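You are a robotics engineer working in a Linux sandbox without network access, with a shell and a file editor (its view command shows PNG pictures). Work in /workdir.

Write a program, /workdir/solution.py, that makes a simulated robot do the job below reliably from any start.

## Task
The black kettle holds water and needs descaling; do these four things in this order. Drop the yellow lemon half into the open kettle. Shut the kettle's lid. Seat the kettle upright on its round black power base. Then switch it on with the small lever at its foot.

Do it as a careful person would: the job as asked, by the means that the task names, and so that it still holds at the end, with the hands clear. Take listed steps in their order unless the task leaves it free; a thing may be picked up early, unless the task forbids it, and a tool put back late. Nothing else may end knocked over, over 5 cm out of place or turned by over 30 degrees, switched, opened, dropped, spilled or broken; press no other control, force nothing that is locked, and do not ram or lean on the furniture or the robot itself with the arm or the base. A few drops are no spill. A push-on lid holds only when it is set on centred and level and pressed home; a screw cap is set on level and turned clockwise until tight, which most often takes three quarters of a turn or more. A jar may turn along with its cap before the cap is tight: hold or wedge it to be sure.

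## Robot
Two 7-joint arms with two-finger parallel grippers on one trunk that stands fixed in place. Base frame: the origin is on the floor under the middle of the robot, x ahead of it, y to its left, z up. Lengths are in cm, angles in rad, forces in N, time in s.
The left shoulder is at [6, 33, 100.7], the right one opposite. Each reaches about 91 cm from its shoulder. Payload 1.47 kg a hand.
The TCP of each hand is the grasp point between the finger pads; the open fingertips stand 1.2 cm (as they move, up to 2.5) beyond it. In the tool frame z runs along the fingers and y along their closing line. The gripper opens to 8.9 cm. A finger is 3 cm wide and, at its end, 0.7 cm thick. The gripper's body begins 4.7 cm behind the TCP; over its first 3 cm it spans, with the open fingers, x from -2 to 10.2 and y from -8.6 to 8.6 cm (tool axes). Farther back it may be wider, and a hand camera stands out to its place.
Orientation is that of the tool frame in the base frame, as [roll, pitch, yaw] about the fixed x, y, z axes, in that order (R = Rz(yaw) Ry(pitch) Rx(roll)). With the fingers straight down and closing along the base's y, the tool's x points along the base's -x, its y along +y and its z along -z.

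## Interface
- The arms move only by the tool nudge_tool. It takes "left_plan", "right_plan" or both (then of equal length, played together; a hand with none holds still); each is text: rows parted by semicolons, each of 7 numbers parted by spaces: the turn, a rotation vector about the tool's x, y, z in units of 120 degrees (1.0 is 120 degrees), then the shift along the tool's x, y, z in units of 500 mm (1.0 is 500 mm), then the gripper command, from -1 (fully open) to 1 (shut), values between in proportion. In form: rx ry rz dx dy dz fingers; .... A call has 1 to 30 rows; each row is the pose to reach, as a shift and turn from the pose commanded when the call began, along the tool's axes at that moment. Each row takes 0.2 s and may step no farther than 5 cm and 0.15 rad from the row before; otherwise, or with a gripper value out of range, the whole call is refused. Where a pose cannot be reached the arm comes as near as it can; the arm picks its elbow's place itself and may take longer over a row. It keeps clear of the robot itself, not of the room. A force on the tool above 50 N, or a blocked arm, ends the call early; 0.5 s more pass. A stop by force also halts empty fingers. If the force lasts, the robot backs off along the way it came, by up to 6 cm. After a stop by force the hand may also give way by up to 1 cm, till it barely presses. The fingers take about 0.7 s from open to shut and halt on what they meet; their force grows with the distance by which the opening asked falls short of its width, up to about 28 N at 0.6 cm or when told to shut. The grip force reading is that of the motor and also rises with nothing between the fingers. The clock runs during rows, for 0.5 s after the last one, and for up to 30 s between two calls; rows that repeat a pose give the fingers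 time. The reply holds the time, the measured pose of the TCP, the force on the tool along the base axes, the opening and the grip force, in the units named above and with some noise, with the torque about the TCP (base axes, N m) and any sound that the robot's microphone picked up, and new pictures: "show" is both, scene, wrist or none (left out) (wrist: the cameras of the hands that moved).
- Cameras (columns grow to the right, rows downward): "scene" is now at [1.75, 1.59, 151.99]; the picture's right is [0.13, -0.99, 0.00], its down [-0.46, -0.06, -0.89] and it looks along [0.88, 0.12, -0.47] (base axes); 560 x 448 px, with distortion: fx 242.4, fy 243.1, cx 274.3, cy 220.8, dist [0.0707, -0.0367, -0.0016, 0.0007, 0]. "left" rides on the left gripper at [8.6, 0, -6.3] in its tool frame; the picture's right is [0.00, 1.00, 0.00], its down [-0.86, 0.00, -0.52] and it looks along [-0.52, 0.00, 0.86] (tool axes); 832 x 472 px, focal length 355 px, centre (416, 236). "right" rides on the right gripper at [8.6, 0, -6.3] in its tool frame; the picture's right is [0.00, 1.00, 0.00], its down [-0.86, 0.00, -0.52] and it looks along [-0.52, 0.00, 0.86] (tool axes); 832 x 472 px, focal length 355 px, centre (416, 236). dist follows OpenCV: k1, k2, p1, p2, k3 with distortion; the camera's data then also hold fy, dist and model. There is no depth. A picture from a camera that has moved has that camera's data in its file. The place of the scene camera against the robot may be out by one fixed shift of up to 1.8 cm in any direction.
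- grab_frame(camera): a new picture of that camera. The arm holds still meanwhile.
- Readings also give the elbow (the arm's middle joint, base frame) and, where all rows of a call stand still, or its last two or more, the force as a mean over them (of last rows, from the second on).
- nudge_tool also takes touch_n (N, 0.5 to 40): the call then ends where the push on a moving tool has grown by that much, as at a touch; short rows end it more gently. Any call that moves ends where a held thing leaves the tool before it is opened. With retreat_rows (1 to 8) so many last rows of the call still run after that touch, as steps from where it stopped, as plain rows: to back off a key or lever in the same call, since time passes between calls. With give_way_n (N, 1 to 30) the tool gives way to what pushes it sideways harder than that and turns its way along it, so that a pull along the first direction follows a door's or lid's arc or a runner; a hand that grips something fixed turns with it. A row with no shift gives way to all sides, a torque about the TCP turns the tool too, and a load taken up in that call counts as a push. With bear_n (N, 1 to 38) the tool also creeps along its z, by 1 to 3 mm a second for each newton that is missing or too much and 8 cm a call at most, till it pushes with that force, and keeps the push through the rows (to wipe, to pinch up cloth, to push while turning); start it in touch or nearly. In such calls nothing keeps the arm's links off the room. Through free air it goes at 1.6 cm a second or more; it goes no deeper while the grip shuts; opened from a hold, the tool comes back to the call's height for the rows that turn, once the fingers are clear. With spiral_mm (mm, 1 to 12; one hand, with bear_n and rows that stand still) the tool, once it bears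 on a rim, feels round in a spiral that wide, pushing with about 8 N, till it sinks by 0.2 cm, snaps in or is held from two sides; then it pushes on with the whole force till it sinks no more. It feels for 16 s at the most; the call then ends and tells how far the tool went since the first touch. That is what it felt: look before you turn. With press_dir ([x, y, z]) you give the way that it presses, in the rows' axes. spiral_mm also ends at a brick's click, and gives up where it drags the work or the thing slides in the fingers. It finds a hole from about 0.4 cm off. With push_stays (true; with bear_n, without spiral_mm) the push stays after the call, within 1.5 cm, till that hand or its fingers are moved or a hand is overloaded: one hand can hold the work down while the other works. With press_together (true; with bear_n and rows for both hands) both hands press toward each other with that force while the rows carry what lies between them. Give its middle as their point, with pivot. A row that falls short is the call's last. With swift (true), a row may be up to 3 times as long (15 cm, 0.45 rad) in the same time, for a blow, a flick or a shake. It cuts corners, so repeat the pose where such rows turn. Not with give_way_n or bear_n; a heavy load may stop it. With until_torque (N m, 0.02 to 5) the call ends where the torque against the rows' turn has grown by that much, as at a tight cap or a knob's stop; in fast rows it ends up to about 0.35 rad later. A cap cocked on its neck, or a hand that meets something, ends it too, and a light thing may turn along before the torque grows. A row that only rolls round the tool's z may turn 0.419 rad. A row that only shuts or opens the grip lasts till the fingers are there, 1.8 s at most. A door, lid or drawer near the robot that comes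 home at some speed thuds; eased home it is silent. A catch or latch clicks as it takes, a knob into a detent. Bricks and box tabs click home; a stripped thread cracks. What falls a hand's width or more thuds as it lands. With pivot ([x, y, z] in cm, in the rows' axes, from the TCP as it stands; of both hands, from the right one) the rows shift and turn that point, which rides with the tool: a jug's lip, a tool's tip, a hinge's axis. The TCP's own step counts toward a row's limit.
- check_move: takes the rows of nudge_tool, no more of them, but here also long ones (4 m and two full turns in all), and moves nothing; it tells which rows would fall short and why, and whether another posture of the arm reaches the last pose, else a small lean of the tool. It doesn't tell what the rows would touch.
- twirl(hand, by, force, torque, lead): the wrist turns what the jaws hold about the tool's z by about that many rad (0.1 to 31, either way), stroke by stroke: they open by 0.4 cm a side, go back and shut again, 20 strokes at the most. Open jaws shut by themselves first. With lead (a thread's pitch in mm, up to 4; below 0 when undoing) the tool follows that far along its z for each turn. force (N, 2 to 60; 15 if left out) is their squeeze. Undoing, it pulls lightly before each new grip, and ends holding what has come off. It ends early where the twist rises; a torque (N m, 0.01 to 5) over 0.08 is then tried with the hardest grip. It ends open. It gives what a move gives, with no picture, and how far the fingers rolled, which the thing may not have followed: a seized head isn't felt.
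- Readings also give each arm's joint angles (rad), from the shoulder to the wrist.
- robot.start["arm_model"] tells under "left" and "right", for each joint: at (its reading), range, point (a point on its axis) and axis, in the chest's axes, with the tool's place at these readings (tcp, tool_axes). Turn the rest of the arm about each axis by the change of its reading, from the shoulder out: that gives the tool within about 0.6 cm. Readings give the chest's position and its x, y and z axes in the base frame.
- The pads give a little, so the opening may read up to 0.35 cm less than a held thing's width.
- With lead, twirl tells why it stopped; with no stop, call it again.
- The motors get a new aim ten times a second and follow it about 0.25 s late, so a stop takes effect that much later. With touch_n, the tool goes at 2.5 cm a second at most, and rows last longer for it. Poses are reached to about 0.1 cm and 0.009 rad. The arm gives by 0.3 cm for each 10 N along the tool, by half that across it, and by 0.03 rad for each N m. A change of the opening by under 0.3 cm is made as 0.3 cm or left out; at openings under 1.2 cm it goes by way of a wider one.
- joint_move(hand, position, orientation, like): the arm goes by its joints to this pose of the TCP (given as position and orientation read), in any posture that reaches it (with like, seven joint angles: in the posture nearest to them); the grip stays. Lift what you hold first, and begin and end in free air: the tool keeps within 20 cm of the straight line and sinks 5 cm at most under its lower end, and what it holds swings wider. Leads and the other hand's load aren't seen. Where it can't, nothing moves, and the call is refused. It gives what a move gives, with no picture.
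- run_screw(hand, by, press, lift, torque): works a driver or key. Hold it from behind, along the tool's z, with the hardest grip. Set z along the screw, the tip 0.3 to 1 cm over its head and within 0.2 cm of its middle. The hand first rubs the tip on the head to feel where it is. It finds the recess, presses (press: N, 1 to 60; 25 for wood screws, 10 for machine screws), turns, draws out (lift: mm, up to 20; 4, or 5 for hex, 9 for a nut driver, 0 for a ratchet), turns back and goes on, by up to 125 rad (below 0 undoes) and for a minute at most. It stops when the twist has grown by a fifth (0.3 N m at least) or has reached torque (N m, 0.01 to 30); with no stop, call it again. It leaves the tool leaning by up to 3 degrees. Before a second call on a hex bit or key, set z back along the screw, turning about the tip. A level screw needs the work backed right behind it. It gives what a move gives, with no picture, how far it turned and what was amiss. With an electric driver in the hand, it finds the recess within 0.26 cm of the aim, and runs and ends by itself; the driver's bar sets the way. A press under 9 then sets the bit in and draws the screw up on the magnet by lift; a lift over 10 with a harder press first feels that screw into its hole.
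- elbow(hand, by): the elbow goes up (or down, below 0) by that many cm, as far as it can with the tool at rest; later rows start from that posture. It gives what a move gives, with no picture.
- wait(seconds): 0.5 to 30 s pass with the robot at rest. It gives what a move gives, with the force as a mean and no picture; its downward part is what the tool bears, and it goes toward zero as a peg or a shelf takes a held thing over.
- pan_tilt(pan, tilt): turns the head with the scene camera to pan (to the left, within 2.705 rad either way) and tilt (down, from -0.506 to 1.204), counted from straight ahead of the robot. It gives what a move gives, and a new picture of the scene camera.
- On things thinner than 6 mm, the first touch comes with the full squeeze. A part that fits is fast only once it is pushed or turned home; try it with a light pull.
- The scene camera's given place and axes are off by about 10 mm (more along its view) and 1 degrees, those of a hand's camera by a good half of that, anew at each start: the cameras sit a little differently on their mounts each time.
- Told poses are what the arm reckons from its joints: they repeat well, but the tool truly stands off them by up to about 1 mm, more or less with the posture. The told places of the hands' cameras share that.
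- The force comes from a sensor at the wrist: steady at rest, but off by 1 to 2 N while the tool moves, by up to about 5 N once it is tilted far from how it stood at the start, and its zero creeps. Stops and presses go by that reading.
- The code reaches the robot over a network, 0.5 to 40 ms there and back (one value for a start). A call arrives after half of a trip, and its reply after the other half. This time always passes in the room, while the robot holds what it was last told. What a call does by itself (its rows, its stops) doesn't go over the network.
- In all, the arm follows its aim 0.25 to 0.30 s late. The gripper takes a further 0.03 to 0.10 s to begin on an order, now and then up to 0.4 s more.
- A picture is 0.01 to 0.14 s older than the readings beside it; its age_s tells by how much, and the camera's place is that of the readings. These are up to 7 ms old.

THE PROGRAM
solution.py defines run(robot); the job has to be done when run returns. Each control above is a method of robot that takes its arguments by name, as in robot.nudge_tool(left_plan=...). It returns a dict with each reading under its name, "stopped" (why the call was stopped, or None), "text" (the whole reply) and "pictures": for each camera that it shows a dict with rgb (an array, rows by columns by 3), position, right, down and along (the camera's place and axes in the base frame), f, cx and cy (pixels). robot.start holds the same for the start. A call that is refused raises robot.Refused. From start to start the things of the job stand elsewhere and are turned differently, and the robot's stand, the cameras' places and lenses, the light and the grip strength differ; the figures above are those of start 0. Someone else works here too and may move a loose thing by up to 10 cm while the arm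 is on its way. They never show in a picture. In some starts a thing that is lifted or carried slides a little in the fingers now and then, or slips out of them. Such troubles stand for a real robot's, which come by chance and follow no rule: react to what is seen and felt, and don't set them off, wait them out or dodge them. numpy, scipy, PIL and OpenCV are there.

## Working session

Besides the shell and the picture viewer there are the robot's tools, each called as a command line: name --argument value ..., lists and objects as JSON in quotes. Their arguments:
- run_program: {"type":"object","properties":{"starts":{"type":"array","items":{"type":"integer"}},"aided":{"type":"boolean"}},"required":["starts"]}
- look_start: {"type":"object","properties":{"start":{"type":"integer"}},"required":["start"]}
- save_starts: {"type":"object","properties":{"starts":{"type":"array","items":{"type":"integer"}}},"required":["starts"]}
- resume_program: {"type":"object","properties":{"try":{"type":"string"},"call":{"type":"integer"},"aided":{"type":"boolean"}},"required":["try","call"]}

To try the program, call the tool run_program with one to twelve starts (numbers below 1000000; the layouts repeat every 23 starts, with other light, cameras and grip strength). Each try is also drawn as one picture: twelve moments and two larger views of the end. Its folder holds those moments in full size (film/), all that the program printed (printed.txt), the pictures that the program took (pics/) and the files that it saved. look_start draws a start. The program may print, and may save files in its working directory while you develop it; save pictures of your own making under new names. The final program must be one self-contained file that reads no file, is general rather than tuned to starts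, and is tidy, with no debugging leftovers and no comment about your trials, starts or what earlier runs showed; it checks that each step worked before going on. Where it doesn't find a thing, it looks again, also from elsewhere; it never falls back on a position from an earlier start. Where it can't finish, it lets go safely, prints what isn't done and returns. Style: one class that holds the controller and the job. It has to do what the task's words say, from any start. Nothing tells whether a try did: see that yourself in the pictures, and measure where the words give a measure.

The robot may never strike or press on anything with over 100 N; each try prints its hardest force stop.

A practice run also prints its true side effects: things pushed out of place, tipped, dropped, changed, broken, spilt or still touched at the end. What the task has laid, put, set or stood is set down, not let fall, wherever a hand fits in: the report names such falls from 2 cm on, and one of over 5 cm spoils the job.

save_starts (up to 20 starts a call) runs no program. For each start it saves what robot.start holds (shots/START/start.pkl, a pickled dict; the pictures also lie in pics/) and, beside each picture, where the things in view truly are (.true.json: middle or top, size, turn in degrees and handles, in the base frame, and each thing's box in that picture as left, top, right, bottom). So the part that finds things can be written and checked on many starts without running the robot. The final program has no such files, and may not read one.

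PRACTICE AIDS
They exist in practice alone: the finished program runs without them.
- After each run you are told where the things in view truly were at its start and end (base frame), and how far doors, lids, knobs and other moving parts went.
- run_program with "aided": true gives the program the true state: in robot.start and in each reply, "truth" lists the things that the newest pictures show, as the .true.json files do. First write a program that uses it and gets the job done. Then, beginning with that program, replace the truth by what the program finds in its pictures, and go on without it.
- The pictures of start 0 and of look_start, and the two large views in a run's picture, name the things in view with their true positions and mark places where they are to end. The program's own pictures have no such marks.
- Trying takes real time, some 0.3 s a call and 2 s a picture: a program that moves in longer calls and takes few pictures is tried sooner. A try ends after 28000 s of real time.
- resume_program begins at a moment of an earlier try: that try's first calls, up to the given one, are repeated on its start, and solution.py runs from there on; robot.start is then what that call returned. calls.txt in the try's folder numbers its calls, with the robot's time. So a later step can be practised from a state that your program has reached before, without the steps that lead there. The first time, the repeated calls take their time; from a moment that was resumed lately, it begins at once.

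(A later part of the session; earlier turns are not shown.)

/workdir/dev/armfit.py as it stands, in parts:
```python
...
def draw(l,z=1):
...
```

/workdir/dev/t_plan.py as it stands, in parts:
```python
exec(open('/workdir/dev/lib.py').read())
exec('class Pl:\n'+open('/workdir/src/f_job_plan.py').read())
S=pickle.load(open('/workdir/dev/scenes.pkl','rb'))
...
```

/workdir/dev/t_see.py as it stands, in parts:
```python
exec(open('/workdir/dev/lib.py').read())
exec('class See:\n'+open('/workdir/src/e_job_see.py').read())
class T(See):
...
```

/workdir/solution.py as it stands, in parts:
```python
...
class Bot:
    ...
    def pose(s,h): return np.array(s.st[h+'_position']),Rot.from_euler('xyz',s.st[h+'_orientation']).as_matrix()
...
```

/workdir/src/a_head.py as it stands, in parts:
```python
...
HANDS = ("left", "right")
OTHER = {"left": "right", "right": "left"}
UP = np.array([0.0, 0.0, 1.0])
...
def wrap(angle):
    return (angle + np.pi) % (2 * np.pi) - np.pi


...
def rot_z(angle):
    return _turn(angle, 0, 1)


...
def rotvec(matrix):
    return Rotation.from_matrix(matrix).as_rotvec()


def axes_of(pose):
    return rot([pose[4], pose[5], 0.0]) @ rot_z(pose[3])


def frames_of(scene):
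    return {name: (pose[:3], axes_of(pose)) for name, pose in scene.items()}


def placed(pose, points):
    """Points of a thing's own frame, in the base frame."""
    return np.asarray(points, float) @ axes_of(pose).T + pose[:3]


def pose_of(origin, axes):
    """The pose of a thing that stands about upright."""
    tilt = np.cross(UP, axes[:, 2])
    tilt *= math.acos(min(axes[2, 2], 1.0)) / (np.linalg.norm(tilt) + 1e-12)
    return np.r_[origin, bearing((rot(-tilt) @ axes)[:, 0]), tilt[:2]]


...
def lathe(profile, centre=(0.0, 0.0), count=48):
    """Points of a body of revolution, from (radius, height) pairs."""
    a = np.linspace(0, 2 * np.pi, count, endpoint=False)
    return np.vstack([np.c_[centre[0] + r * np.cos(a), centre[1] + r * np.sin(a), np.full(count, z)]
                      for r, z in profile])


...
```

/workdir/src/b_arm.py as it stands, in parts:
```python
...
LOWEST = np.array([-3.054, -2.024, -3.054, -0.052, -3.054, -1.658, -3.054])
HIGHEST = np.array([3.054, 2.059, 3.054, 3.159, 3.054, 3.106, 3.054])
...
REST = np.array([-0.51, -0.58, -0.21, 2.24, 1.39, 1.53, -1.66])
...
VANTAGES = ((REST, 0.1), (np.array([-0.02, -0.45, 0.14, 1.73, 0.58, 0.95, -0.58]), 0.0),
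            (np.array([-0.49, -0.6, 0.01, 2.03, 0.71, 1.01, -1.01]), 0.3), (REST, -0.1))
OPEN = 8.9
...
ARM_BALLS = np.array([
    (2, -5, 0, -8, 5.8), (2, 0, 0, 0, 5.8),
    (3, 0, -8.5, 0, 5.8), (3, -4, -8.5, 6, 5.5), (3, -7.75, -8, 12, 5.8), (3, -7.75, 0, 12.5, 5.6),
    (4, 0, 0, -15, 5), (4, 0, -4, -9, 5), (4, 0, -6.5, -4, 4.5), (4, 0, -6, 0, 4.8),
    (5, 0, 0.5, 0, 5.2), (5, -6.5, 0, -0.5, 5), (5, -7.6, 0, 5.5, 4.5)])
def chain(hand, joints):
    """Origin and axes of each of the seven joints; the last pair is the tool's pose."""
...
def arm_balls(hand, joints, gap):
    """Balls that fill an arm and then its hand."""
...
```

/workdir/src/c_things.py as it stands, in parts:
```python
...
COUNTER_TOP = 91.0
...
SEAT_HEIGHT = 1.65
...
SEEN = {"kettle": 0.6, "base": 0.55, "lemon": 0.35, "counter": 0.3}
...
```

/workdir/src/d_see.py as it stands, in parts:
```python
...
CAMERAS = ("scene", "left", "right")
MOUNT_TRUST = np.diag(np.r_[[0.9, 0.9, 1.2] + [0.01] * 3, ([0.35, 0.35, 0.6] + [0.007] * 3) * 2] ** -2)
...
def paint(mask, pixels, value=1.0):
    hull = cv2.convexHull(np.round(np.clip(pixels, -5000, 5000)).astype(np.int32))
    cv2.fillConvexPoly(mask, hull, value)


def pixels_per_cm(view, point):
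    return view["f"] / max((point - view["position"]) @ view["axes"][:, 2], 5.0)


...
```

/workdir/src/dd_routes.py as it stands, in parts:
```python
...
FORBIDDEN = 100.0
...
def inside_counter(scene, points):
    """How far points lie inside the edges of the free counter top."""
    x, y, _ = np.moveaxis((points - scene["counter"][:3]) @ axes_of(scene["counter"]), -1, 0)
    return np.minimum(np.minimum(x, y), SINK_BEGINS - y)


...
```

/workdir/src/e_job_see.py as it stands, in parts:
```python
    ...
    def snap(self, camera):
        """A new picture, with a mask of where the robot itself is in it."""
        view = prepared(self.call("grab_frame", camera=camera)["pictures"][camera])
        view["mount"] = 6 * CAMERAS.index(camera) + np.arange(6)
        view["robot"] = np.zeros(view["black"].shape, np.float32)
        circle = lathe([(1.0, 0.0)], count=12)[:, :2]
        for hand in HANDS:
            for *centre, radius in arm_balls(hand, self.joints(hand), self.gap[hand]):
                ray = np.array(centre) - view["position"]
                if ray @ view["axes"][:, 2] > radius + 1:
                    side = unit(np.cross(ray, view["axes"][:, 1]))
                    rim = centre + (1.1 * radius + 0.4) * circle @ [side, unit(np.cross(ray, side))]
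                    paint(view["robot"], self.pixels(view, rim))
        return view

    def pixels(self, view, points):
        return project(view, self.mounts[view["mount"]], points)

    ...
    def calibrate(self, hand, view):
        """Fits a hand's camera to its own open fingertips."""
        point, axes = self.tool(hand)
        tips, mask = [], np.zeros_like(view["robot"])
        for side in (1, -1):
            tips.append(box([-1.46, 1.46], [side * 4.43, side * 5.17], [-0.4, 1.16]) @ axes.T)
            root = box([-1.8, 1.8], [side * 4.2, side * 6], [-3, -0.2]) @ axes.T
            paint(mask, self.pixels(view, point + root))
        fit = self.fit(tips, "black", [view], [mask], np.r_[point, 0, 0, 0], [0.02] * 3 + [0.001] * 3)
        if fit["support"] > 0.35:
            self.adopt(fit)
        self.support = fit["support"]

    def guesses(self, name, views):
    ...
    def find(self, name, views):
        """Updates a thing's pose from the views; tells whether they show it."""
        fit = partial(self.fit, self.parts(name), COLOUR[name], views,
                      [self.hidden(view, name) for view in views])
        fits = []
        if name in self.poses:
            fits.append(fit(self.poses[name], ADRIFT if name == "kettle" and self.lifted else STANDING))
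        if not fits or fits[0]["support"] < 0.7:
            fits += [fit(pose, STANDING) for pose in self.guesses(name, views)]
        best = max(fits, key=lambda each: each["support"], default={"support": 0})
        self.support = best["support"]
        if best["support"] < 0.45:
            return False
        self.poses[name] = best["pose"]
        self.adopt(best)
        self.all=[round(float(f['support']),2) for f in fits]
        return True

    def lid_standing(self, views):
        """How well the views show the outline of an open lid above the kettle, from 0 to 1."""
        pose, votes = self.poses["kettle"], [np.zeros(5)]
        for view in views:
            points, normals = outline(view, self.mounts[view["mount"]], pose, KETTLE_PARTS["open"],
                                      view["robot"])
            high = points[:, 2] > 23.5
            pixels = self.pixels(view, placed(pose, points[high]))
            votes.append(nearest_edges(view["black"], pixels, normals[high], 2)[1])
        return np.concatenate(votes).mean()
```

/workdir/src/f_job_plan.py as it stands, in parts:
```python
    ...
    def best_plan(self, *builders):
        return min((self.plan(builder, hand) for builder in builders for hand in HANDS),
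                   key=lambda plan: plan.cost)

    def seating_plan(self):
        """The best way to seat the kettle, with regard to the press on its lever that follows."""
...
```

```bash
cd /workdir && cat > src/e0_job_core.py <<'E'
class Setback(Exception):
    """A step did not go as meant; it is begun anew."""


class Descaler:
    """Sees the kitchen, plans the arms' routes and does the job."""

    def __init__(self, robot):
        self.robot = robot
        self.state = dict(robot.start)
        self.asked = {hand: OPEN for hand in HANDS}
        self.sounds = ""
        self.random = np.random.default_rng(0)
        self.mounts = np.zeros(6 * len(CAMERAS))
        self.mount_trust = MOUNT_TRUST
        self.views = []
        self.poses = {}
        self.lid = "open"
        self.adrift = False
        self.lemon_in = False
        self.way_out = None

    # ---------------------------------------------------------------- moving

    def call(self, control, **arguments):
        try:
            reply = getattr(self.robot, control)(**arguments)
        except self.robot.Refused as refusal:
            raise Setback(f"{control} was refused: {refusal}") from refusal
        self.state.update(reply)
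        self.sounds += "".join(line for line in reply["text"].splitlines() if line.startswith("heard"))
        return reply

    def tool(self, hand):
        return (np.array(self.state[hand + "_position"]),
                Rotation.from_euler("xyz", self.state[hand + "_orientation"]).as_matrix())

    def joints(self, hand):
        return np.array(self.state[hand + "_joint angles"])

    def gap(self, hand):
        return self.state[hand + "_finger_gap"]

    def rows(self, hand, turns, shifts, **options):
        """Plays turns and shifts in the tool's axes; returns why the arm was stopped, if it was."""
        fingers = np.full(len(turns), 1 - 2 * self.asked[hand] / OPEN)
        table = np.c_[turns / (2 * np.pi / 3), shifts / 50, fingers]
        text = "; ".join(" ".join(f"{value:.5f}" for value in row) for row in table)
        return self.call("nudge_tool", **{hand + "_plan": text}, **options)["stopped"]

    def grip(self, hand, gap):
        if gap != self.asked[hand] or abs(gap - self.gap(hand)) > 0.5:
            self.asked[hand] = gap
            self.rows(hand, np.zeros((3, 3)), np.zeros((3, 3)))

    def remaining(self, hand, point, axes):
        """The turn and the shift, in the tool's axes, that take it to a pose."""
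        here, frame = self.tool(hand)
        return rotvec(frame.T @ axes), (point - here) @ frame

    def move(self, hand, point, axes, pace=3.0):
        """Takes the tool through free air along a straight line, at about pace cm a row."""
        for attempt in range(8):
            turn, shift = self.remaining(hand, point, axes)
            miss = max(np.linalg.norm(shift), 30 * np.linalg.norm(turn))
            if miss < 0.25 + 0.15 * attempt:
                return
            part = min(1.0, 27 * pace / miss)
            count = math.ceil(part * miss / pace) + 1
            shares = part * (1 - np.cos(np.pi * np.r_[1:count + 1, count] / count))[:, None] / 2
            stopped = self.rows(hand, shares * turn, shares * shift)
            if stopped:
                raise Setback(stopped)
        raise Setback(f"the {hand} arm falls short")

    def feel(self, hand, point, axes, force, pace=0.5):
        """Takes the tool slowly toward a pose; tells whether it met something on the way."""
        for _ in range(2):
            turn, shift = self.remaining(hand, point, axes)
            miss = max(np.linalg.norm(shift), 30 * np.linalg.norm(turn))
            if miss > 0.3:
                count = min(math.ceil(miss / pace), 29)
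                shares = np.r_[1:count + 1, count][:, None] / count
                if self.rows(hand, shares * turn, shares * shift, touch_n=force):
                    return True
        return False

    def travel(self, hand, goal):
        """Takes an arm by its joints to a posture, round whatever is in the way."""
        for _ in range(6):
            if np.abs(goal - self.joints(hand)).max() < 0.2:
                return
            for joints in self.legs(hand, goal):
                point, axes = (each[6] for each in chain(hand, joints))
                angles = Rotation.from_matrix(axes).as_euler("xyz")
                try:
                    reply = self.call("joint_move", hand=hand, position=point.tolist(),
                                      orientation=angles.tolist(), like=joints.tolist())
                except Setback:
                    break
                if reply["stopped"]:
                    raise Setback(reply["stopped"])
                if np.abs(joints - self.joints(hand)).max() > 0.3:
                    break
        if np.linalg.norm(self.tool(hand)[0] - chain(hand, goal)[0][6]) > 3:
            raise Setback(f"the {hand} arm finds no way")

E
python3 - <<'E'
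p='/workdir/src/e_job_see.py';s=open(p).read()
s=s.replace("self.gap[hand]","self.gap(hand)").replace('''        self.support = fit["support"]\n''','').replace('''        self.support = best["support"]\n''','')
s=s.replace('''best["support"] < 0.45''','''best["support"] < SEEN[name]''').replace("        self.all=[round(float(f['support']),2) for f in fits]\n","")
s=s.replace('''name == "kettle" and self.lifted''','''name == "kettle" and self.adrift''')
s+='''    def look(self, *names):
        """Takes a picture with each camera and places the things anew; returns those not seen."""
        self.views = [self.snap(camera) for camera in CAMERAS]
        for hand, view in zip(HANDS, self.views[1:]):
            if self.gap(hand) > OPEN - 0.15:
                self.calibrate(hand, view)
        return [name for name in names if not self.find(name, self.views)]

    def survey(self, *names):
        """Looks for things with the arms out of the way, and from other places if need be."""
        for posture, pan in VANTAGES:
            for hand in HANDS:
                self.travel(hand, posture)
                self.grip(hand, OPEN)
            self.call("pan_tilt", pan=pan, tilt=0.65)
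            names = self.look(*names)
            if not names:
                return
        raise Setback(f"the {names[0]} is not to be seen")

    def lemon_shows_inside(self):
        """Whether the last pictures show yellow through the kettle's mouth."""
        mouth = placed(self.poses["kettle"], lathe([(5.0, 19.3)]))
        for view in self.views:
            mask = np.zeros_like(view["robot"])
            paint(mask, self.pixels(view, mouth))
            yellow = (mask * view["yellow"] > 0.25).sum()
            if yellow > 0.6 * pixels_per_cm(view, mouth.mean(0) - 10 * UP) ** 2:
                return True
        return False

'''
s=s.replace('''def lid_standing(self, views):
        """How well the views show''','''def lid_standing(self):
        """How well the last pictures show''').replace('''        pose, votes = self.poses["kettle"], [np.zeros(5)]
        for view in views:''','''        pose, votes = self.poses["kettle"], [np.zeros(5)]
        for view in self.views:''')
open(p,'w').write(s)
p='/workdir/src/f_job_plan.py';s=open(p).read()
s+='''    def legs(self, hand, goal):
        """Postures a short leg apart on the clearest of many ways to a goal, each by one corner."""
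        start, other = self.joints(hand), self.joints(OTHER[hand])
        middle = (start + goal) / 2
        reach = self.random.random((150, 1)) ** 2
        corners = middle + reach * ((VANTAGES[1][0] - middle) * self.random.random((150, 1))
                                    + self.random.normal(0, 0.4, (150, 7)))
        corners = np.clip(corners, np.maximum(LOWEST + 0.2, [-9, -0.7, -9, 0.7, -9, -9, -9]), HIGHEST - 0.2)
        shares = np.linspace(0, 1, 13)[:, None]
        ways = np.concatenate([start + shares * (corners[:, None] - start),
                               corners[:, None] + shares[1:] * (goal - corners[:, None])], 1)
        balls = arm_balls(hand, ways, self.gap(hand))
        rooms = self.rooms(hand, balls, frames_of(self.poses), other)
        room = np.min([each.min(2) for each in rooms.values()], 0)
        unknown = "counter" not in self.poses
        cost = (np.linalg.norm(np.diff(ways, axis=1), axis=2).sum(1)
                + 8 * (np.maximum(1 - room / 7, 0) ** 2).mean(1) + 20 * np.maximum(2 - room.min(1), 0))
        if self.asked[hand] < OPEN and not unknown:
            cost += 0.2 * np.maximum(3 - inside_counter(self.poses, balls[..., len(ARM_BALLS), :3]), 0).mean(1)
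        best = cost.argmin()
        if room[best].min() < min(room[best, 0], 1.0) - 0.5:
            return []
        legs = []
        for a, b in ((start, corners[best]), (corners[best], goal)):
            count = math.ceil(np.abs(b - a).max() / 0.65 + 1e-6)
            legs += [a + (b - a) * k / count for k in range(1, count + 1)]
        return legs

'''
open(p,'w').write(s)
E
cat > src/g_job_steps.py <<'E'
    # ---------------------------------------------------------------- the job

    def stops(self, plan):
        """The poses of a plan's route, for the things as they were last seen."""
        return [(stop.point[0], stop.axes[0]) for stop in plan.builder(self.poses, plan.hand, plan.draw).stops]

    def approach(self, plan):
        """Brings the hand to a route's entry, watching the thing; plans anew if it is moved."""
        hand = plan.hand
        for _ in range(4):
            if plan.cost >= FORBIDDEN:
                break
            route = plan.builder(self.poses, hand, plan.draw)
            planned = {name: pose.copy() for name, pose in self.poses.items()}
            self.travel(OTHER[hand], REST)
            self.travel(hand, plan.joints)
            for k in (0, 1):
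                stops = self.stops(plan)
                self.way_out = hand, stops[:k]
                if k and self.asked[hand] == OPEN:
                    self.grip(hand, route.stops[1].gap)
                self.move(hand, *stops[k])
                if self.look(route.thing):
                    raise Setback(f"the {route.thing} is lost from sight")
                change = self.poses[route.thing] - planned[route.thing]
                if np.linalg.norm(change[:2]) > 2.5 or route.thing == "kettle" and abs(wrap(change[3])) > 0.15:
                    break
            else:
                stops = self.stops(plan)
                self.move(hand, *stops[1])
                self.way_out = hand, stops[1::-1]
                return plan, stops
            print(f"The {route.thing} has been moved.")
            self.back_out()
            plan = self.plan(plan.builder, hand)
        raise Setback(f"the {hand} hand finds no route")

    def back_out(self):
        if self.way_out:
            (hand, stops), self.way_out = self.way_out, None
            for stop in stops:
                self.move(hand, *stop)

    def drop_lemon(self):
        self.survey("kettle", "base", "lemon")
        for _ in range(3):
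            plans = [(self.plan(take_route, hand), self.plan(drop_route, hand)) for hand in HANDS]
            take, drop = min(plans, key=lambda pair: pair[0].cost + pair[1].cost)
            if max(take.cost, drop.cost) < FORBIDDEN:
                break
            self.rearrange()
        hand = take.hand
        _, stops = self.approach(take)
        self.feel(hand, *stops[2], force=6)
        self.grip(hand, 4.8)
        if self.gap(hand) < 4.95:
            raise Setback("the fingers missed the lemon")
        del self.poses["lemon"]
        self.way_out = hand, [stops[3]]
        self.back_out()
        _, stops = self.approach(drop)
        self.feel(hand, *stops[2], force=5)
        if self.gap(hand) < 4.95:
            raise Setback("the lemon slipped out")
        self.grip(hand, 7.5)
        self.call("wait", seconds=1.0)
        self.look()
        inside = self.lemon_shows_inside()
        self.back_out()
        if not inside:
            self.look()
            if not self.lemon_shows_inside():
                self.survey("kettle")
                if self.find("lemon", self.views):
                    raise Setback("the lemon missed the kettle")

    def carry(self, plan):
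        """Takes the kettle along a planned route and lets go of it at the end."""
        plan, stops = self.approach(plan)
        hand = plan.hand
        route = plan.builder(self.poses, hand, plan.draw)
        by_handle = route.stops[2].gap > 5
        self.feel(hand, *stops[2], force=6)
        if np.linalg.norm(self.remaining(hand, *stops[2])[1]) > 0.8:
            raise Setback("the fingers ran into the kettle")
        self.grip(hand, 0.0)
        if not (3.8 < self.gap(hand) < 5.8 if by_handle else 0.15 < self.gap(hand) < 2.0):
            self.grip(hand, route.stops[2].gap)
            raise Setback("the fingers missed their hold on the kettle")
        kettle = self.poses["kettle"]
        (point, axes), goal, yaw = self.tool(hand), route.goal[0][0], route.goal[1][0]
        hold = [(kettle[:3] - point) @ axes, axes.T @ axes_of(kettle)]
        level = kettle[2] + stops[3][0][2] - stops[2][0][2]

        def tool_for(origin, yaw):
            axes = rot_z(yaw) @ hold[1].T
            return origin - axes @ hold[0], axes

        def watch(*names):
            point, axes = self.tool(hand)
            self.poses["kettle"] = pose_of(point + axes @ hold[0], axes @ hold[1])
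            self.look("kettle", *names)
            hold[:] = (self.poses["kettle"][:3] - point) @ axes, axes.T @ axes_of(self.poses["kettle"])

        self.adrift = True
        try:
            self.move(hand, *tool_for(np.r_[kettle[:2], level], kettle[3]), pace=0.8)
            watch("base")
            self.move(hand, *tool_for(np.r_[goal[:2], level], yaw), pace=1.4)
            for _ in range(2):
                watch("base")
                if goal[2] > COUNTER_TOP + 1:
                    goal = self.poses["base"][:3] + SEAT_HEIGHT * UP
                self.move(hand, *tool_for(np.r_[goal[:2], min(level, goal[2] + 1.5)], yaw), pace=0.8)
            self.feel(hand, *tool_for(goal - 1.5 * UP, yaw), force=8, pace=0.15)
        finally:
            self.grip(hand, route.stops[2].gap)
            point, axes = self.tool(hand)
            self.poses["kettle"] = pose_of(point + axes @ hold[0], axes @ hold[1])
            self.way_out = hand, [(point - 7 * axes[:, 2], axes), (point - 12 * axes[:, 2] + 7 * UP, axes)]
        self.back_out()

    def rearrange(self):
        """Moves the kettle on the counter so that the hands get at it better."""
        holds = (handle_hold, rim_hold) if self.lid == "open" else (handle_hold,)
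        self.carry(self.best_plan(*(partial(shift_route, hold) for hold in holds)))
        self.adrift = False
        self.poses["kettle"][[2, 4, 5]] = COUNTER_TOP, 0, 0
        self.survey("kettle", "base")

    def shut_lid(self):
        self.survey("kettle", "base")
        for _ in range(3):
            plan = self.best_plan(lid_route)
            if plan.cost < FORBIDDEN and self.seating_plan().cost < 8:
                break
            self.rearrange()
        plan, stops = self.approach(self.best_plan(lid_route))
        self.sounds = ""
        self.feel(plan.hand, *stops[2], force=8)
        self.way_out = plan.hand, [stops[3]]
        self.back_out()
        self.lid = "shut"
        self.survey("kettle")
        if self.lid_standing() > 0.4:
            self.lid = "open"
            raise Setback("the lid still stands open")

    def seat_kettle(self):
        plan = self.seating_plan()
        for _ in range(2):
            if plan.cost >= FORBIDDEN:
                self.rearrange()
                plan = self.seating_plan()
        self.carry(plan)
        self.survey("kettle")
        self.find("base", self.views)
        if np.linalg.norm(self.poses["kettle"][:2] - self.poses["base"][:2]) > 1.0:
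            raise Setback("the kettle is not down on its base")

    def switch_on(self):
        plan, stops = self.approach(self.best_plan(lever_route))
        self.sounds = ""
        self.feel(plan.hand, stops[2][0] - 0.8 * UP, stops[2][1], force=5, pace=0.2)
        self.back_out()
        if "click" not in self.sounds:
            raise Setback("the lever did not catch")
        self.travel(plan.hand, REST)

    def recover(self):
        try:
            self.back_out()
        except Setback as setback:
            print(f"Could not back out: {setback}")

    def run(self):
        steps = [("find the counter", partial(self.survey, "kettle", "base", "lemon", "counter")),
                 ("drop the lemon into the kettle", self.drop_lemon), ("shut the lid", self.shut_lid),
                 ("seat the kettle on its base", self.seat_kettle), ("switch it on", self.switch_on)]
        for k, (words, step) in enumerate(steps):
            for _ in range(4):
                try:
                    step()
                    break
                except Setback as setback:
                    print(f"Trying to {words}: {setback}.")
                    self.recover()
            else:
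                print("Not done:", "; ".join(words for words, _ in steps[k:]))
                return
        print("Done.")


def run(robot):
    Descaler(robot).run()
E
cat > dev/debug.py <<'E'


import pickle, time
np.set_printoptions(precision=2, suppress=True, linewidth=170)
class Debug(Descaler):
    truth = None
    def __init__(s, robot):
        super().__init__(robot); s.truth = {}; s.log = []; s.n = 0; s.t0=time.process_time()
    def say(s, *a): print('%3d %5.0f' % (s.n, s.state['clock']), *a)
    def call(s, control, **k):
        s.n += 1
        try: r = super().call(control, **k)
        except Setback as e: s.say('REFUSED', str(e)[:150]); raise
        for t in r.get('truth') or []: s.truth.setdefault(t['name'], {}).update(t)
        for l in r['text'].splitlines():
            if l.startswith('heard'): s.say(l)
        if r['stopped']: s.say('STOP', r['stopped'][:90], s.state['left_ft_force'], s.state['right_ft_force'])
        return r
    def true(s, n):
        T = s.truth
        if n == 'kettle' and n in T:
            k = T[n]; y = math.radians(k['yaw']); return np.array([k['centre'][0]-3.17*math.cos(y), k['centre'][1]-3.17*math.sin(y), k['centre'][2]-9.8, y, 0, 0])
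        if n == 'base' and 'kettle base' in T: b = T['kettle base']; return np.array([*(b.get('top') or b['centre'])[:2], 91, 0, 0, 0])
        if n == 'lemon' and 'lemon half' in T: b = T['lemon half']; return np.array([*b['centre'][:2], b['foot_top_z'][0], 0, 0, 0])
    def fit(s, *a):
        f = super().fit(*a); s.sup.append(round(float(f['support']), 2)); return f
    sup = []
    def look(s, *names):
        before = dict(poses={k: v.copy() for k, v in s.poses.items()}, mounts=s.mounts.copy(), mount_trust=s.mount_trust.copy(), lid=s.lid, adrift=s.adrift)
        s.line = ''; r = super().look(*names); s.say('look', s.line)
        s.log.append(dict(n=s.n, names=names, before=before, truth=pickle.loads(pickle.dumps(s.truth)), state={k: v for k, v in s.state.items() if k not in ('pictures', 'text', 'arm_model')},
                          pics=[{k: v for k, v in w.items() if k not in ('black', 'yellow', 'green', 'red', 'robot')} for w in s.views]))
        return r
    line = ''
    def find(s, n, views):
        s.sup = []; ok = super().find(n, views); s.line += f' {n[0].upper()}{s.sup}'.replace(' 0.', ' .').replace('[0.', '[.')
        if not ok: s.line += 'MISS'
        elif s.true(n) is not None:
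            d = s.poses[n] - s.true(n); s.line += '(%.1f %.1f' % (d[0], d[1])
            if n == 'kettle': s.line += ' z%.1f y%.0f t%.1f/%d' % (d[2], np.degrees(wrap(d[3])), np.degrees(np.hypot(*s.poses[n][4:])), s.truth[n]['tilt'])
            s.line += ')'
        else: s.line += str(s.poses[n][:4])
        return ok
    def approach(s, plan):
        b = plan.builder; name = b.__name__ if hasattr(b, '__name__') else b.func.__name__ + getattr(b.args[0], '__name__', '')
        s.say('== approach', name, plan.hand, '%.1f' % plan.cost, plan.draw[0, :6] if plan.draw is not None else '')
        return super().approach(plan)
    def grip(s, hand, gap):
        a = s.asked[hand]; super().grip(hand, gap)
        if gap < a and s.gap(hand) > gap + .1: s.say('grip', gap, s.gap(hand), s.state[hand + '_ft_force'], s.state[hand + '_moment'])
    def lid_standing(s):
        v = super().lid_standing(); s.say('lid %.2f' % v); return v
    def lemon_shows_inside(s):
        v = super().lemon_shows_inside(); s.say('inside', v); return v
    def run(s):
        try: super().run()
        finally:
            s.say('end cpu %.0f' % (time.process_time()-s.t0)); pickle.dump(s.log, open('log.pkl', 'wb'))
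def run(robot):
    Debug(robot).run()
E
cat > mk.sh <<'E'
#!/bin/sh
# usage: mk.sh [extra files]; builds solution.py from src (plus development extras)
cd /workdir && cat src/a_head.py src/b_arm.py src/c_things.py src/d_see.py src/dd_routes.py src/e0_job_core.py src/e_job_see.py src/f_job_plan.py src/g_job_steps.py "$@" > solution.py && python3 -c "exec(open('solution.py').read())" && wc -l solution.py
E
chmod +x mk.sh; mv mk.sh dev/; sed -i 's/if k and self.asked\[hand\] == OPEN:/if not k and self.asked[hand] == OPEN:/' src/g_job_steps.py; dev/mk.sh dev/debug.py
```

```text
1255 solution.py
```

run_program --starts '[2,7,3,0]' --aided true

```text
start 2: the program ran to its end; ended at 185 s after 148 calls; force stops 0; side effects: none; picture: runs/013_start2/film.png
truly, at the start (base frame, cm): lemon half middle [57.4, 25.4, 93.0], turned 171.0 degrees; kettle middle [58.5, 7.2, 100.8], turned -94.0 degrees; kettle lid middle [58.4, 5.1, 116.6], turned to 81.8 degrees (shut 0.0, open 82.0); kettle base top [79.2, -0.8, 92.7], turned 92.0 degrees; kettle switch middle [48.7, 5.6, 93.2], turned to 0.0 degrees (shut 0.0, open 14.0)
truly, at the end (base frame, cm): kettle middle [78.9, -4.3, 102.4], turned -98.0 degrees; kettle lid middle [79.3, -1.5, 112.5], turned to -0.0 degrees (shut 0.0, open 82.0); kettle switch middle [69.1, -5.2, 93.9], turned to 14.0 degrees (shut 0.0, open 14.0); sponge middle [59.8, 43.0, 92.6]
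truly, parts that move: kettle lid turns from 0 (shut) to 82 (open) degrees: 81.8 at the start, -0 to 81.8 on the way, -0 at the end; kettle switch turns from 0 (shut) to 14 (open) degrees: 0 at the start, 0 to 14 on the way, 14 at the end; top sink unit drawer slides from 0 (shut) to 475 (open) mm: 0 at the start, 0 to 0 on the way, 0 at the end; second sink unit drawer slides from 0 (shut) to 475 (open) mm: 0 at the start, 0 to 0 on the way, 0 at the end
 10     9 look  K[.41, .25, .79, .36](-0.1 0.1 z-0.0 y-0 t0.0/0) B[.82, .22, .31](-0.0 0.1) L[.76](0.1 0.2) C[.56][ 47.47 -20.27  91.     0.  ]
 14    14 look  K[.82](-0.1 0.3 z0.0 y-0 t0.0/0) B[.81](-0.0 0.3) L[.73](0.1 0.3)
 14    14 == approach take_route left 0.1 [0.24 0.51 0.27 0.04 0.   1.  ]
 19    18 look  L[.78](0.0 0.2)
 23    20 look  L[.74](0.0 0.1)
 25    26 grip 4.8 5.4 [-0.4, 0.1, 0.1] [-0.03, -0.03, 0.07]
 26    28 == approach drop_route left 0.6 [0.28 0.37 0.13 0.72 0.53 0.95]
 31    31 look  K[.84](-0.0 0.4 z0.0 y-0 t0.0/0)
 35    34 look  K[.83](-0.0 0.3 z0.0 y-0 t0.0/0)
 37    39 heard: thud
 41    40 look 
 41    40 inside True
 50    50 look  K[.83](0.0 0.3 z0.0 y-0 t0.0/0) B[.82](0.1 0.3)
 50    50 == approach lid_route left 0.8 [0.59 0.41 0.32 0.17 0.01 0.1 ]
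 58    66 look  K[.84](0.0 0.2 z0.0 y-0 t0.0/0)
 62    68 look  K[.82](0.1 0.1 z0.0 y-1 t0.0/0)
 63    73 heard: click
 74    85 look  K[.82](0.1 0.2 z0.0 y-1 t0.0/0)
 74    85 lid 0.09
 74    85 == approach seat_route right 0.8 [0.53 0.53 0.62 0.48 0.23 0.64]
 86   102 look  K[.79](0.0 -0.0 z0.1 y-0 t0.0/0)
 90   104 look  K[.74](0.1 -0.1 z0.0 y-1 t0.0/0)
 92   110 grip 0.0 4.86 [-2.0, -1.1, 1.3] [-1.08, 0.24, -0.06]
 97   114 look  K[.73](0.1 0.1 z0.1 y-1 t0.9/1) B[.67, .67, .14, .27](0.1 -0.1)
101   120 look  K[.68, .32, .24, .43, .29](0.4 -0.3 z-0.1 y0 t1.1/1) B[.56, .6, .38, .25](2.4 -1.7)
105   125 look  K[.7, .34, .25, .47, .25](0.1 -0.1 z0.0 y0 t0.4/1) B[.59, .59, .49, .35](1.3 -1.1)
107   133 STOP stopped in row 17 (right hand): the force on the tool changed by as much as was asked; the [-0.1, -0.3, -0.4] [-2.0, 0.2, -7.1]
122   153 look  K[.78](0.6 -0.2 z-0.1 y-2 t1.5/0)
122   153 == approach lever_route right 0.3 [0.7  0.2  0.79 0.87 0.97 0.68]
138   168 look  K[.71](0.3 -0.2 z-0.2 y-1 t0.6/0)
142   170 look  K[.66, .43, .48, .31, .31](0.1 -0.2 z-0.1 y-1 t1.1/0)
144   179 heard: click
Done.
148   185 end cpu 32

start 7: the program ran to its end; ended at 276 s after 210 calls; force stops 1, the hardest at 57 N; side effects: none; picture: runs/013_start7/film.png
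truly, at the start (base frame, cm): lemon half middle [79.1, 23.7, 93.0], turned 87.0 degrees; kettle middle [80.9, -17.7, 100.8], turned 8.0 degrees; kettle lid middle [83.0, -17.3, 116.6], turned to 81.8 degrees (shut 0.0, open 82.0); kettle base top [70.1, 5.5, 92.7], turned 166.0 degrees; kettle switch middle [84.6, -26.9, 93.2], turned to 0.0 degrees (shut 0.0, open 14.0)
truly, at the end (base frame, cm): kettle middle [68.7, 8.2, 102.4], turned 121.0 degrees; kettle lid middle [70.1, 5.7, 112.5], turned to -0.0 degrees (shut 0.0, open 82.0); kettle switch middle [75.7, 15.0, 93.8], turned to 14.0 degrees (shut 0.0, open 14.0); sponge middle [59.8, 38.0, 92.6]
truly, parts that move: kettle lid turns from 0 (shut) to 82 (open) degrees: 81.8 at the start, -0 to 81.9 on the way, -0 at the end; kettle switch turns from 0 (shut) to 14 (open) degrees: 0 at the start, 0 to 14 on the way, 14 at the end; top sink unit drawer slides from 0 (shut) to 475 (open) mm: 0 at the start, 0 to 0 on the way, 0 at the end; second sink unit drawer slides from 0 (shut) to 475 (open) mm: 0 at the start, 0 to 0 on the way, 0 at the end
.3)
 19    21 == approach take_route left 0.5 [0.46 0.53 0.31 0.21 0.06 0.99]
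 26    29 look  L[.83](-0.1 0.0)
 30    31 look  L[.84](-0.0 -0.0)
 32    36 grip 4.8 5.28 [-0.4, -0.1, 0.0] [0.0, -0.05, 0.02]
 33    38 == approach drop_route left 4.4 [0.54 0.04 0.46 0.   0.32 0.  ]
 39    42 look  K[.87](0.2 0.2 z-0.0 y-0 t0.0/0)
 43    44 look  K[.86](0.1 0.1 z-0.0 y-0 t0.0/0)
 45    49 heard: thud
 49    51 look 
 49    51 inside True
 60    62 look  K[.88](0.2 0.1 z-0.0 y-0 t0.0/0) B[.9](0.1 0.1)
 60    62 == approach shift_routerim_hold right 12.7 [0.24 0.01 0.73 0.76 0.06 0.64]
 68    74 look  K[.83](0.1 0.1 z-0.0 y-0 t0.0/0)
 72    76 look  K[.82](0.0 0.1 z-0.0 y-0 t0.0/0)
 74    82 grip 0.0 1.1 [0.7, -2.4, -0.3] [0.52, 0.13, -0.07]
 79    84 look  K[.75](-0.2 0.1 z-0.2 y0 t0.9/1) B[.79](0.1 -0.0)
 83    95 STOP stopped in row 3 (right hand): the force on the tool passed its limit at 57 N (the reading [-1.3, 0.8, -0.2] [2.0, 0.4, -1.7]
Trying to shut the lid: stopped in row 3 (right hand): the force on the tool passed its limit at 57 N (the readings are from after the stop); the commanded pose is now the measured one.
 86    99 heard: click
 94   106 look  K[.52, .56, .34, .23, .27]MISS B[.76](0.1 0.1)
104   120 look  K[.61, .59, .43, .1, .13](0.1 0.1 z0.3 y1 t0.1/0)
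104   120 == approach lid_route right 0.9 [0.34 0.   0.69 0.19 0.74 0.63]
116   139 look  K[.68, .65, .58, .08, .08](-0.1 0.4 z0.1 y-1 t2.1/0)
120   145 look  K[.66, .29, .63, .18, .14](-0.1 0.4 z0.0 y-0 t1.9/0)
133   167 look  K[.85](-0.0 0.0 z0.1 y-1 t0.0/0)
133   167 lid 0.03
133   167 == approach seat_route right 1.0 [0.34 0.56 0.35 0.65 0.86 0.98]
152   191 look  K[.66, .18, .13, .17, .13](0.0 0.2 z0.2 y0 t0.3/0)
156   195 look  K[.7, .66, .46, .22, .13](0.1 0.3 z0.1 y0 t0.6/0)
159   204 grip 0.0 4.75 [0.0, 2.9, 0.1] [1.11, -0.2, -0.02]
164   209 look  K[.74](0.1 0.0 z0.4 y1 t1.5/2) B[.71](0.0 0.1)
168   214 look  K[.66, .32, .22, .4, .37](-0.3 0.0 z0.3 y-0 t0.3/0) B[.49, .14, .19, .2]MISS
172   218 look  K[.69, .21, .23, .17, .2](-0.2 0.1 z0.2 y-1 t0.6/0) B[.46, .12, .19, .3]MISS
174   227 STOP stopped in row 16 (right hand): the force on the tool changed by as much as was asked; the [-0.9, 0.4, -0.2] [0.1, 0.8, -8.3]
189   247 look  K[.82](-0.2 0.1 z0.1 y-1 t0.4/0)
189   247 == approach lever_route left 0.4 [0.29 0.3  1.   0.23 0.43 0.17]
197   257 look  K[.83](0.1 0.1 z0.0 y-0 t0.3/0)
201   260 look  K[.87](0.2 0.3 z-0.1 y-0 t0.6/0)
202   265 heard: click
Done.
210   276 end cpu 50

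start 3: the program ran to its end; ended at 240 s after 181 calls; force stops 0; side effects: none; picture: runs/013_start3/film.png
truly, at the start (base frame, cm): lemon half middle [57.0, 22.1, 93.0], turned 32.0 degrees; kettle middle [60.7, 3.6, 100.8], turned 82.0 degrees; kettle lid middle [60.9, 5.7, 116.6], turned to 81.8 degrees (shut 0.0, open 82.0); kettle base top [87.7, 13.5, 92.7], turned 173.0 degrees
truly, at the end (base frame, cm): kettle middle [85.2, 12.3, 102.4], turned -153.0 degrees; kettle lid middle [87.8, 13.5, 112.5], turned to -0.0 degrees (shut 0.0, open 82.0); kettle switch middle [78.9, 19.8, 93.9], turned to 14.0 degrees (shut 0.0, open 14.0); sponge middle [59.8, 38.0, 92.6]
truly, parts that move: kettle lid turns from 0 (shut) to 82 (open) degrees: 81.8 at the start, -0 to 81.9 on the way, -0 at the end; kettle switch turns from 0 (shut) to 14 (open) degrees: 0 at the start, 0 to 14 on the way, 14 at the end; top sink unit drawer slides from 0 (shut) to 475 (open) mm: 0 at the start, 0 to 0 on the way, 0 at the end; second sink unit drawer slides from 0 (shut) to 475 (open) mm: 0 at the start, 0 to 0 on the way, 0 at the end
5.27  90.99   0.01]
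 14    14 look  K[.82](-0.2 0.2 z-0.0 y-0 t0.0/0) B[.83](-0.1 0.3) L[.78](-0.2 0.4)
 14    14 == approach take_route right 0.9 [0.41 0.46 0.34 0.24 0.   0.97]
 21    24 look  L[.77](-0.1 0.2)
 25    27 look  L[.72](0.0 0.1)
 27    33 grip 4.8 5.25 [-0.2, 0.0, 0.4] [-0.07, 0.05, 0.01]
 28    35 == approach drop_route right 0.6 [0.62 0.34 0.89 0.48 0.36 0.89]
 35    42 look  K[.78](-0.0 0.1 z0.0 y-0 t0.0/0)
 39    45 look  K[.8](-0.0 0.0 z0.0 y-0 t0.0/0)
 41    50 heard: thud
 45    52 look 
 45    52 inside True
 54    61 look  K[.84](-0.0 0.0 z0.0 y-0 t0.0/0) B[.84](0.1 0.1)
 54    61 == approach shift_routehandle_hold right 2.2 [0.19 0.41 0.25 0.88 0.66 0.5 ]
 64    81 look  K[.72](-0.0 0.1 z0.0 y-1 t0.0/0)
 68    83 look  K[.73](-0.1 0.0 z0.0 y-1 t0.0/0)
 70    89 grip 0.0 4.93 [0.1, 1.6, 0.1] [0.93, -0.09, 0.03]
 75    93 look  K[.75](0.0 -0.2 z0.1 y-0 t1.2/1) B[.83](0.0 0.1)
 80   105 look  K[.72](-0.1 -0.1 z-0.0 y-1 t0.9/0) B[.79](0.1 0.1)
 84   108 look  K[.76](0.2 0.2 z0.2 y1 t0.7/1) B[.8](0.1 0.1)
 86   112 STOP stopped in row 14 (right hand): the force on the tool changed by as much as was asked; the [0.9, -1.6, -1.8] [0.6, -0.3, -8.2]
101   132 look  K[.85](0.0 0.0 z-0.0 y-0 t0.0/0) B[.83](0.1 0.1)
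101   132 == approach lid_route left 0.6 [0.42 0.49 0.55 0.99 1.   0.08]
108   144 look  K[.85](0.0 0.0 z-0.0 y-0 t0.0/0)
112   146 look  K[.83](-0.0 -0.1 z-0.0 y-0 t0.0/0)
113   151 heard: click
122   160 look  K[.84](0.0 0.0 z0.0 y-0 t0.0/0)
122   160 lid 0.16
122   160 == approach seat_route left 0.7 [0.7  0.61 0.6  0.54 0.08 0.03]
131   174 look  K[.83](-0.0 -0.1 z0.0 y-0 t0.0/0)
135   176 look  K[.82](-0.0 -0.1 z0.1 y0 t0.0/0)
138   184 grip 0.0 4.83 [-0.1, -1.1, -1.9] [-0.51, 0.98, -0.03]
143   187 look  K[.8](0.1 -0.0 z0.2 y0 t1.5/2) B[.76](0.0 0.1)
147   194 look  K[.75](-0.3 -0.1 z0.2 y-0 t0.3/0) B[.82](0.0 0.1)
151   196 look  K[.73](-0.4 -0.2 z0.2 y-0 t0.6/0) B[.81](0.1 0.1)
153   201 STOP stopped in row 15 (left hand): the force on the tool changed by as much as was asked; the  [0.5, -1.2, -10.7] [0.0, 0.0, 0.0]
165   217 look  K[.79](0.0 -0.1 z-0.0 y-1 t0.3/0)
165   217 == approach lever_route left 0.4 [0.38 0.33 0.51 0.6  0.61 0.97]
171   224 look  K[.79](0.1 -0.1 z-0.1 y-1 t0.2/0)
175   227 look  K[.81](-0.0 -0.2 z-0.2 y-2 t0.4/0)
176   232 heard: click
176   232 STOP stopped in row 21 (left hand): the force on the tool changed by as much as was asked; the  [0.6, -0.9, -0.3] [0.2, 0.1, 0.1]
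Done.
181   240 end cpu 32

start 0: the program ran to its end; ended at 205 s after 180 calls; force stops 0; side effects: none; picture: runs/013_start0/film.png
truly, at the start (base frame, cm): lemon half middle [60.2, 29.9, 93.0], turned -132.0 degrees; kettle middle [72.2, -10.4, 100.8], turned -179.0 degrees; kettle lid middle [70.0, -10.5, 116.6], turned to 81.8 degrees (shut 0.0, open 82.0); kettle base top [84.7, 5.9, 92.7], turned -82.0 degrees; kettle switch middle [69.5, -0.8, 93.2], turned to 0.0 degrees (shut 0.0, open 14.0)
truly, at the end (base frame, cm): kettle middle [81.5, 7.0, 102.4], turned 162.0 degrees; kettle lid middle [84.1, 6.0, 112.5], turned to -0.0 degrees (shut 0.0, open 82.0); kettle switch middle [82.3, 16.8, 93.8], turned to 14.0 degrees (shut 0.0, open 14.0); sponge middle [59.8, 43.0, 92.6]
truly, parts that move: kettle lid turns from 0 (shut) to 82 (open) degrees: 81.8 at the start, -0 to 82 on the way, -0 at the end; kettle switch turns from 0 (shut) to 14 (open) degrees: 0 at the start, 0 to 14 on the way, 14 at the end; top sink unit drawer slides from 0 (shut) to 475 (open) mm: 0 at the start, 0 to 0 on the way, 0 at the end; second sink unit drawer slides from 0 (shut) to 475 (open) mm: 0 at the start, 0 to 0 on the way, 0 at the end
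 t0.0/0) B[.78, .36, .35](0.0 0.3) L[.82](-0.3 0.4) C[.56][ 47.55 -20.36  90.99   0.01]
 15    15 look  K[.89](-0.3 -0.0 z0.0 y1 t0.0/0) B[.78](-0.2 0.4) L[.81](-0.5 0.4)
 15    15 == approach shift_routehandle_hold right 1.0 [0.   0.22 0.07 0.57 0.21 0.65]
 23    28 look  K[.83](-0.2 0.0 z0.0 y1 t0.0/0)
 27    30 look  K[.82](-0.1 0.1 z0.0 y1 t0.0/0)
 29    36 grip 0.0 4.72 [-1.8, -0.2, 0.1] [0.07, 1.2, 0.18]
 34    40 look  K[.75](0.0 0.1 z0.2 y0 t1.2/2) B[.74](-0.0 0.5)
 38    44 look  K[.79](-0.3 0.1 z-0.1 y-1 t1.2/0) B[.73](-0.0 0.5)
 42    46 look  K[.76](-0.3 0.2 z0.0 y0 t0.5/1) B[.72](-0.1 0.5)
 44    51 STOP stopped in row 14 (right hand): the force on the tool changed by as much as was asked; the [-0.1, 0.1, 0.0] [0.7, 0.3, -7.9]
 56    66 look  K[.89](-0.1 0.1 z0.0 y0 t0.0/0) B[.76](0.1 0.5)
 56    66 == approach take_route left 0.1 [0.19 0.59 1.   0.58 0.   0.08]
 61    71 look  L[.76](-0.2 -0.1)
 65    73 look  L[.73](-0.2 -0.2)
 67    78 grip 4.8 5.2 [-1.1, 0.0, 2.8] [-0.01, -0.05, -0.01]
 68    81 == approach drop_route left 3.2 [0.23 0.   0.22 0.52 0.01 0.51]
 73    84 look  K[.87](-0.1 0.0 z0.0 y0 t0.0/0)
 77    87 look  K[.87](-0.1 -0.0 z0.0 y0 t0.0/0)
 79    92 heard: thud
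 83    94 look 
 83    94 inside False
 88    97 look 
 88    97 inside False
 96   103 look  K[.88](-0.1 0.0 z0.0 y0 t0.0/0)
100   105 look  K[.89](-0.1 0.0 z0.0 y0 t0.0/0) B[.77](0.1 0.4)
100   105 == approach lid_route left 0.6 [0.34 0.24 0.28 0.41 0.   0.21]
106   114 look  K[.89](-0.1 0.0 z0.0 y0 t0.1/0)
110   116 look  K[.89](-0.1 -0.0 z0.0 y0 t0.1/0)
111   120 heard: click
119   129 look  K[.83](-0.1 0.0 z0.1 y1 t0.1/0)
119   129 lid 0.12
119   129 == approach seat_route right 1.0 [0.09 0.06 0.36 0.36 0.59 0.87]
127   139 look  K[.78](0.0 -0.0 z0.1 y0 t0.1/0)
131   141 look  K[.76](0.0 -0.0 z0.1 y0 t0.1/0)
133   146 grip 0.0 4.88 [-1.2, -0.9, 0.6] [-0.25, 1.11, 0.22]
138   150 look  K[.71](-0.1 0.3 z0.1 y1 t0.9/2) B[.74](0.2 0.5)
142   156 look  K[.74](-0.1 0.1 z0.0 y0 t1.4/1) B[.73](0.2 0.5)
146   158 look  K[.74](0.2 -0.0 z0.2 y-0 t1.1/2) B[.73](0.2 0.5)
148   164 STOP stopped in row 15 (right hand): the force on the tool changed by as much as was asked; the [-0.1, 0.2, 0.3] [0.0, 0.5, -7.2]
160   179 look  K[.78](-0.0 0.3 z0.1 y0 t0.2/0)
160   179 == approach lever_route left 0.4 [0.39 0.25 0.05 0.92 0.16 0.35]
168   188 look  K[.78](-0.2 -0.3 z0.2 y-1 t0.7/0)
172   190 look  K[.77](-0.3 -0.2 z0.3 y-1 t0.1/0)
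174   197 heard: click
Done.
180   205 end cpu 31
```

```bash
cd /workdir && ls runs/013_start7 runs/013_start7/film && sed -n 70,90p runs/013_start7/calls.txt | cut -c1-420; ls runs/013_start7/pics | head -80 | tr '\n' ' '
```

```text
runs/013_start7:
calls.txt
film
film.png
log.pkl
pics
printed.txt
solution.py

runs/013_start7/film:
00_0s.png
01_21s.png
02_42s.png
03_62s.png
04_84s.png
05_113s.png
06_139s.png
07_176s.png
08_214s.png
09_243s.png
10_257s.png
11_276s.png
70 76.3 s grab_frame
71 76.3 s grab_frame
72 76.4 s grab_frame
73 80.3 s nudge_tool
74 81.9 s nudge_tool
75 83.1 s nudge_tool
76 84.3 s nudge_tool
77 84.3 s grab_frame
78 84.3 s grab_frame
79 84.4 s grab_frame
80 91.2 s nudge_tool
81 92.5 s nudge_tool
82 93.7 s nudge_tool
83 94.7 s nudge_tool
84 96.0 s nudge_tool
85 97.6 s nudge_tool
86 99.4 s nudge_tool
87 100.9 s joint_move
88 102.2 s joint_move
89 103.4 s joint_move
90 105.0 s nudge_tool
000_left.json 000_left.png 000_right.json 000_right.png 000_scene.json 000_scene.png 014_scene.json 014_scene.png 015_scene.json 015_scene.png 016_left.json 016_left.png 017_right.json 017_right.png 018_scene.json 018_scene.png 019_scene.json 019_scene.png 020_left.json 020_left.png 021_right.json 021_right.png 027_scene.json 027_scene.png 028_left.json 028_left.png 029_right.json 029_right.png 031_scene.json 031_scene.png 032_left.json 032_left.png 033_right.json 033_right.png 042_scene.json 042_scene.png 043_left.json 043_left.png 044_right.json 044_right.png 046_scene.json 046_scene.png 047_left.json 047_left.png 048_right.json 048_right.png 053_scene.json 053_scene.png 054_left.json 054_left.png 055_right.json 055_right.png 064_scene.json 064_scene.png 065_scene.json 065_scene.png 066_left.json 066_left.png 067_right.json 067_right.png 075_scene.json 075_scene.png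 076_left.json 076_left.png 077_right.json 077_right.png 079_scene.json 079_scene.png 080_left.json 080_left.png 081_right.json 081_right.png 087_scene.json 087_scene.png 088_left.json 088_left.png 089_right.json 089_right.png 104_scene.json 104_scene.png 
```

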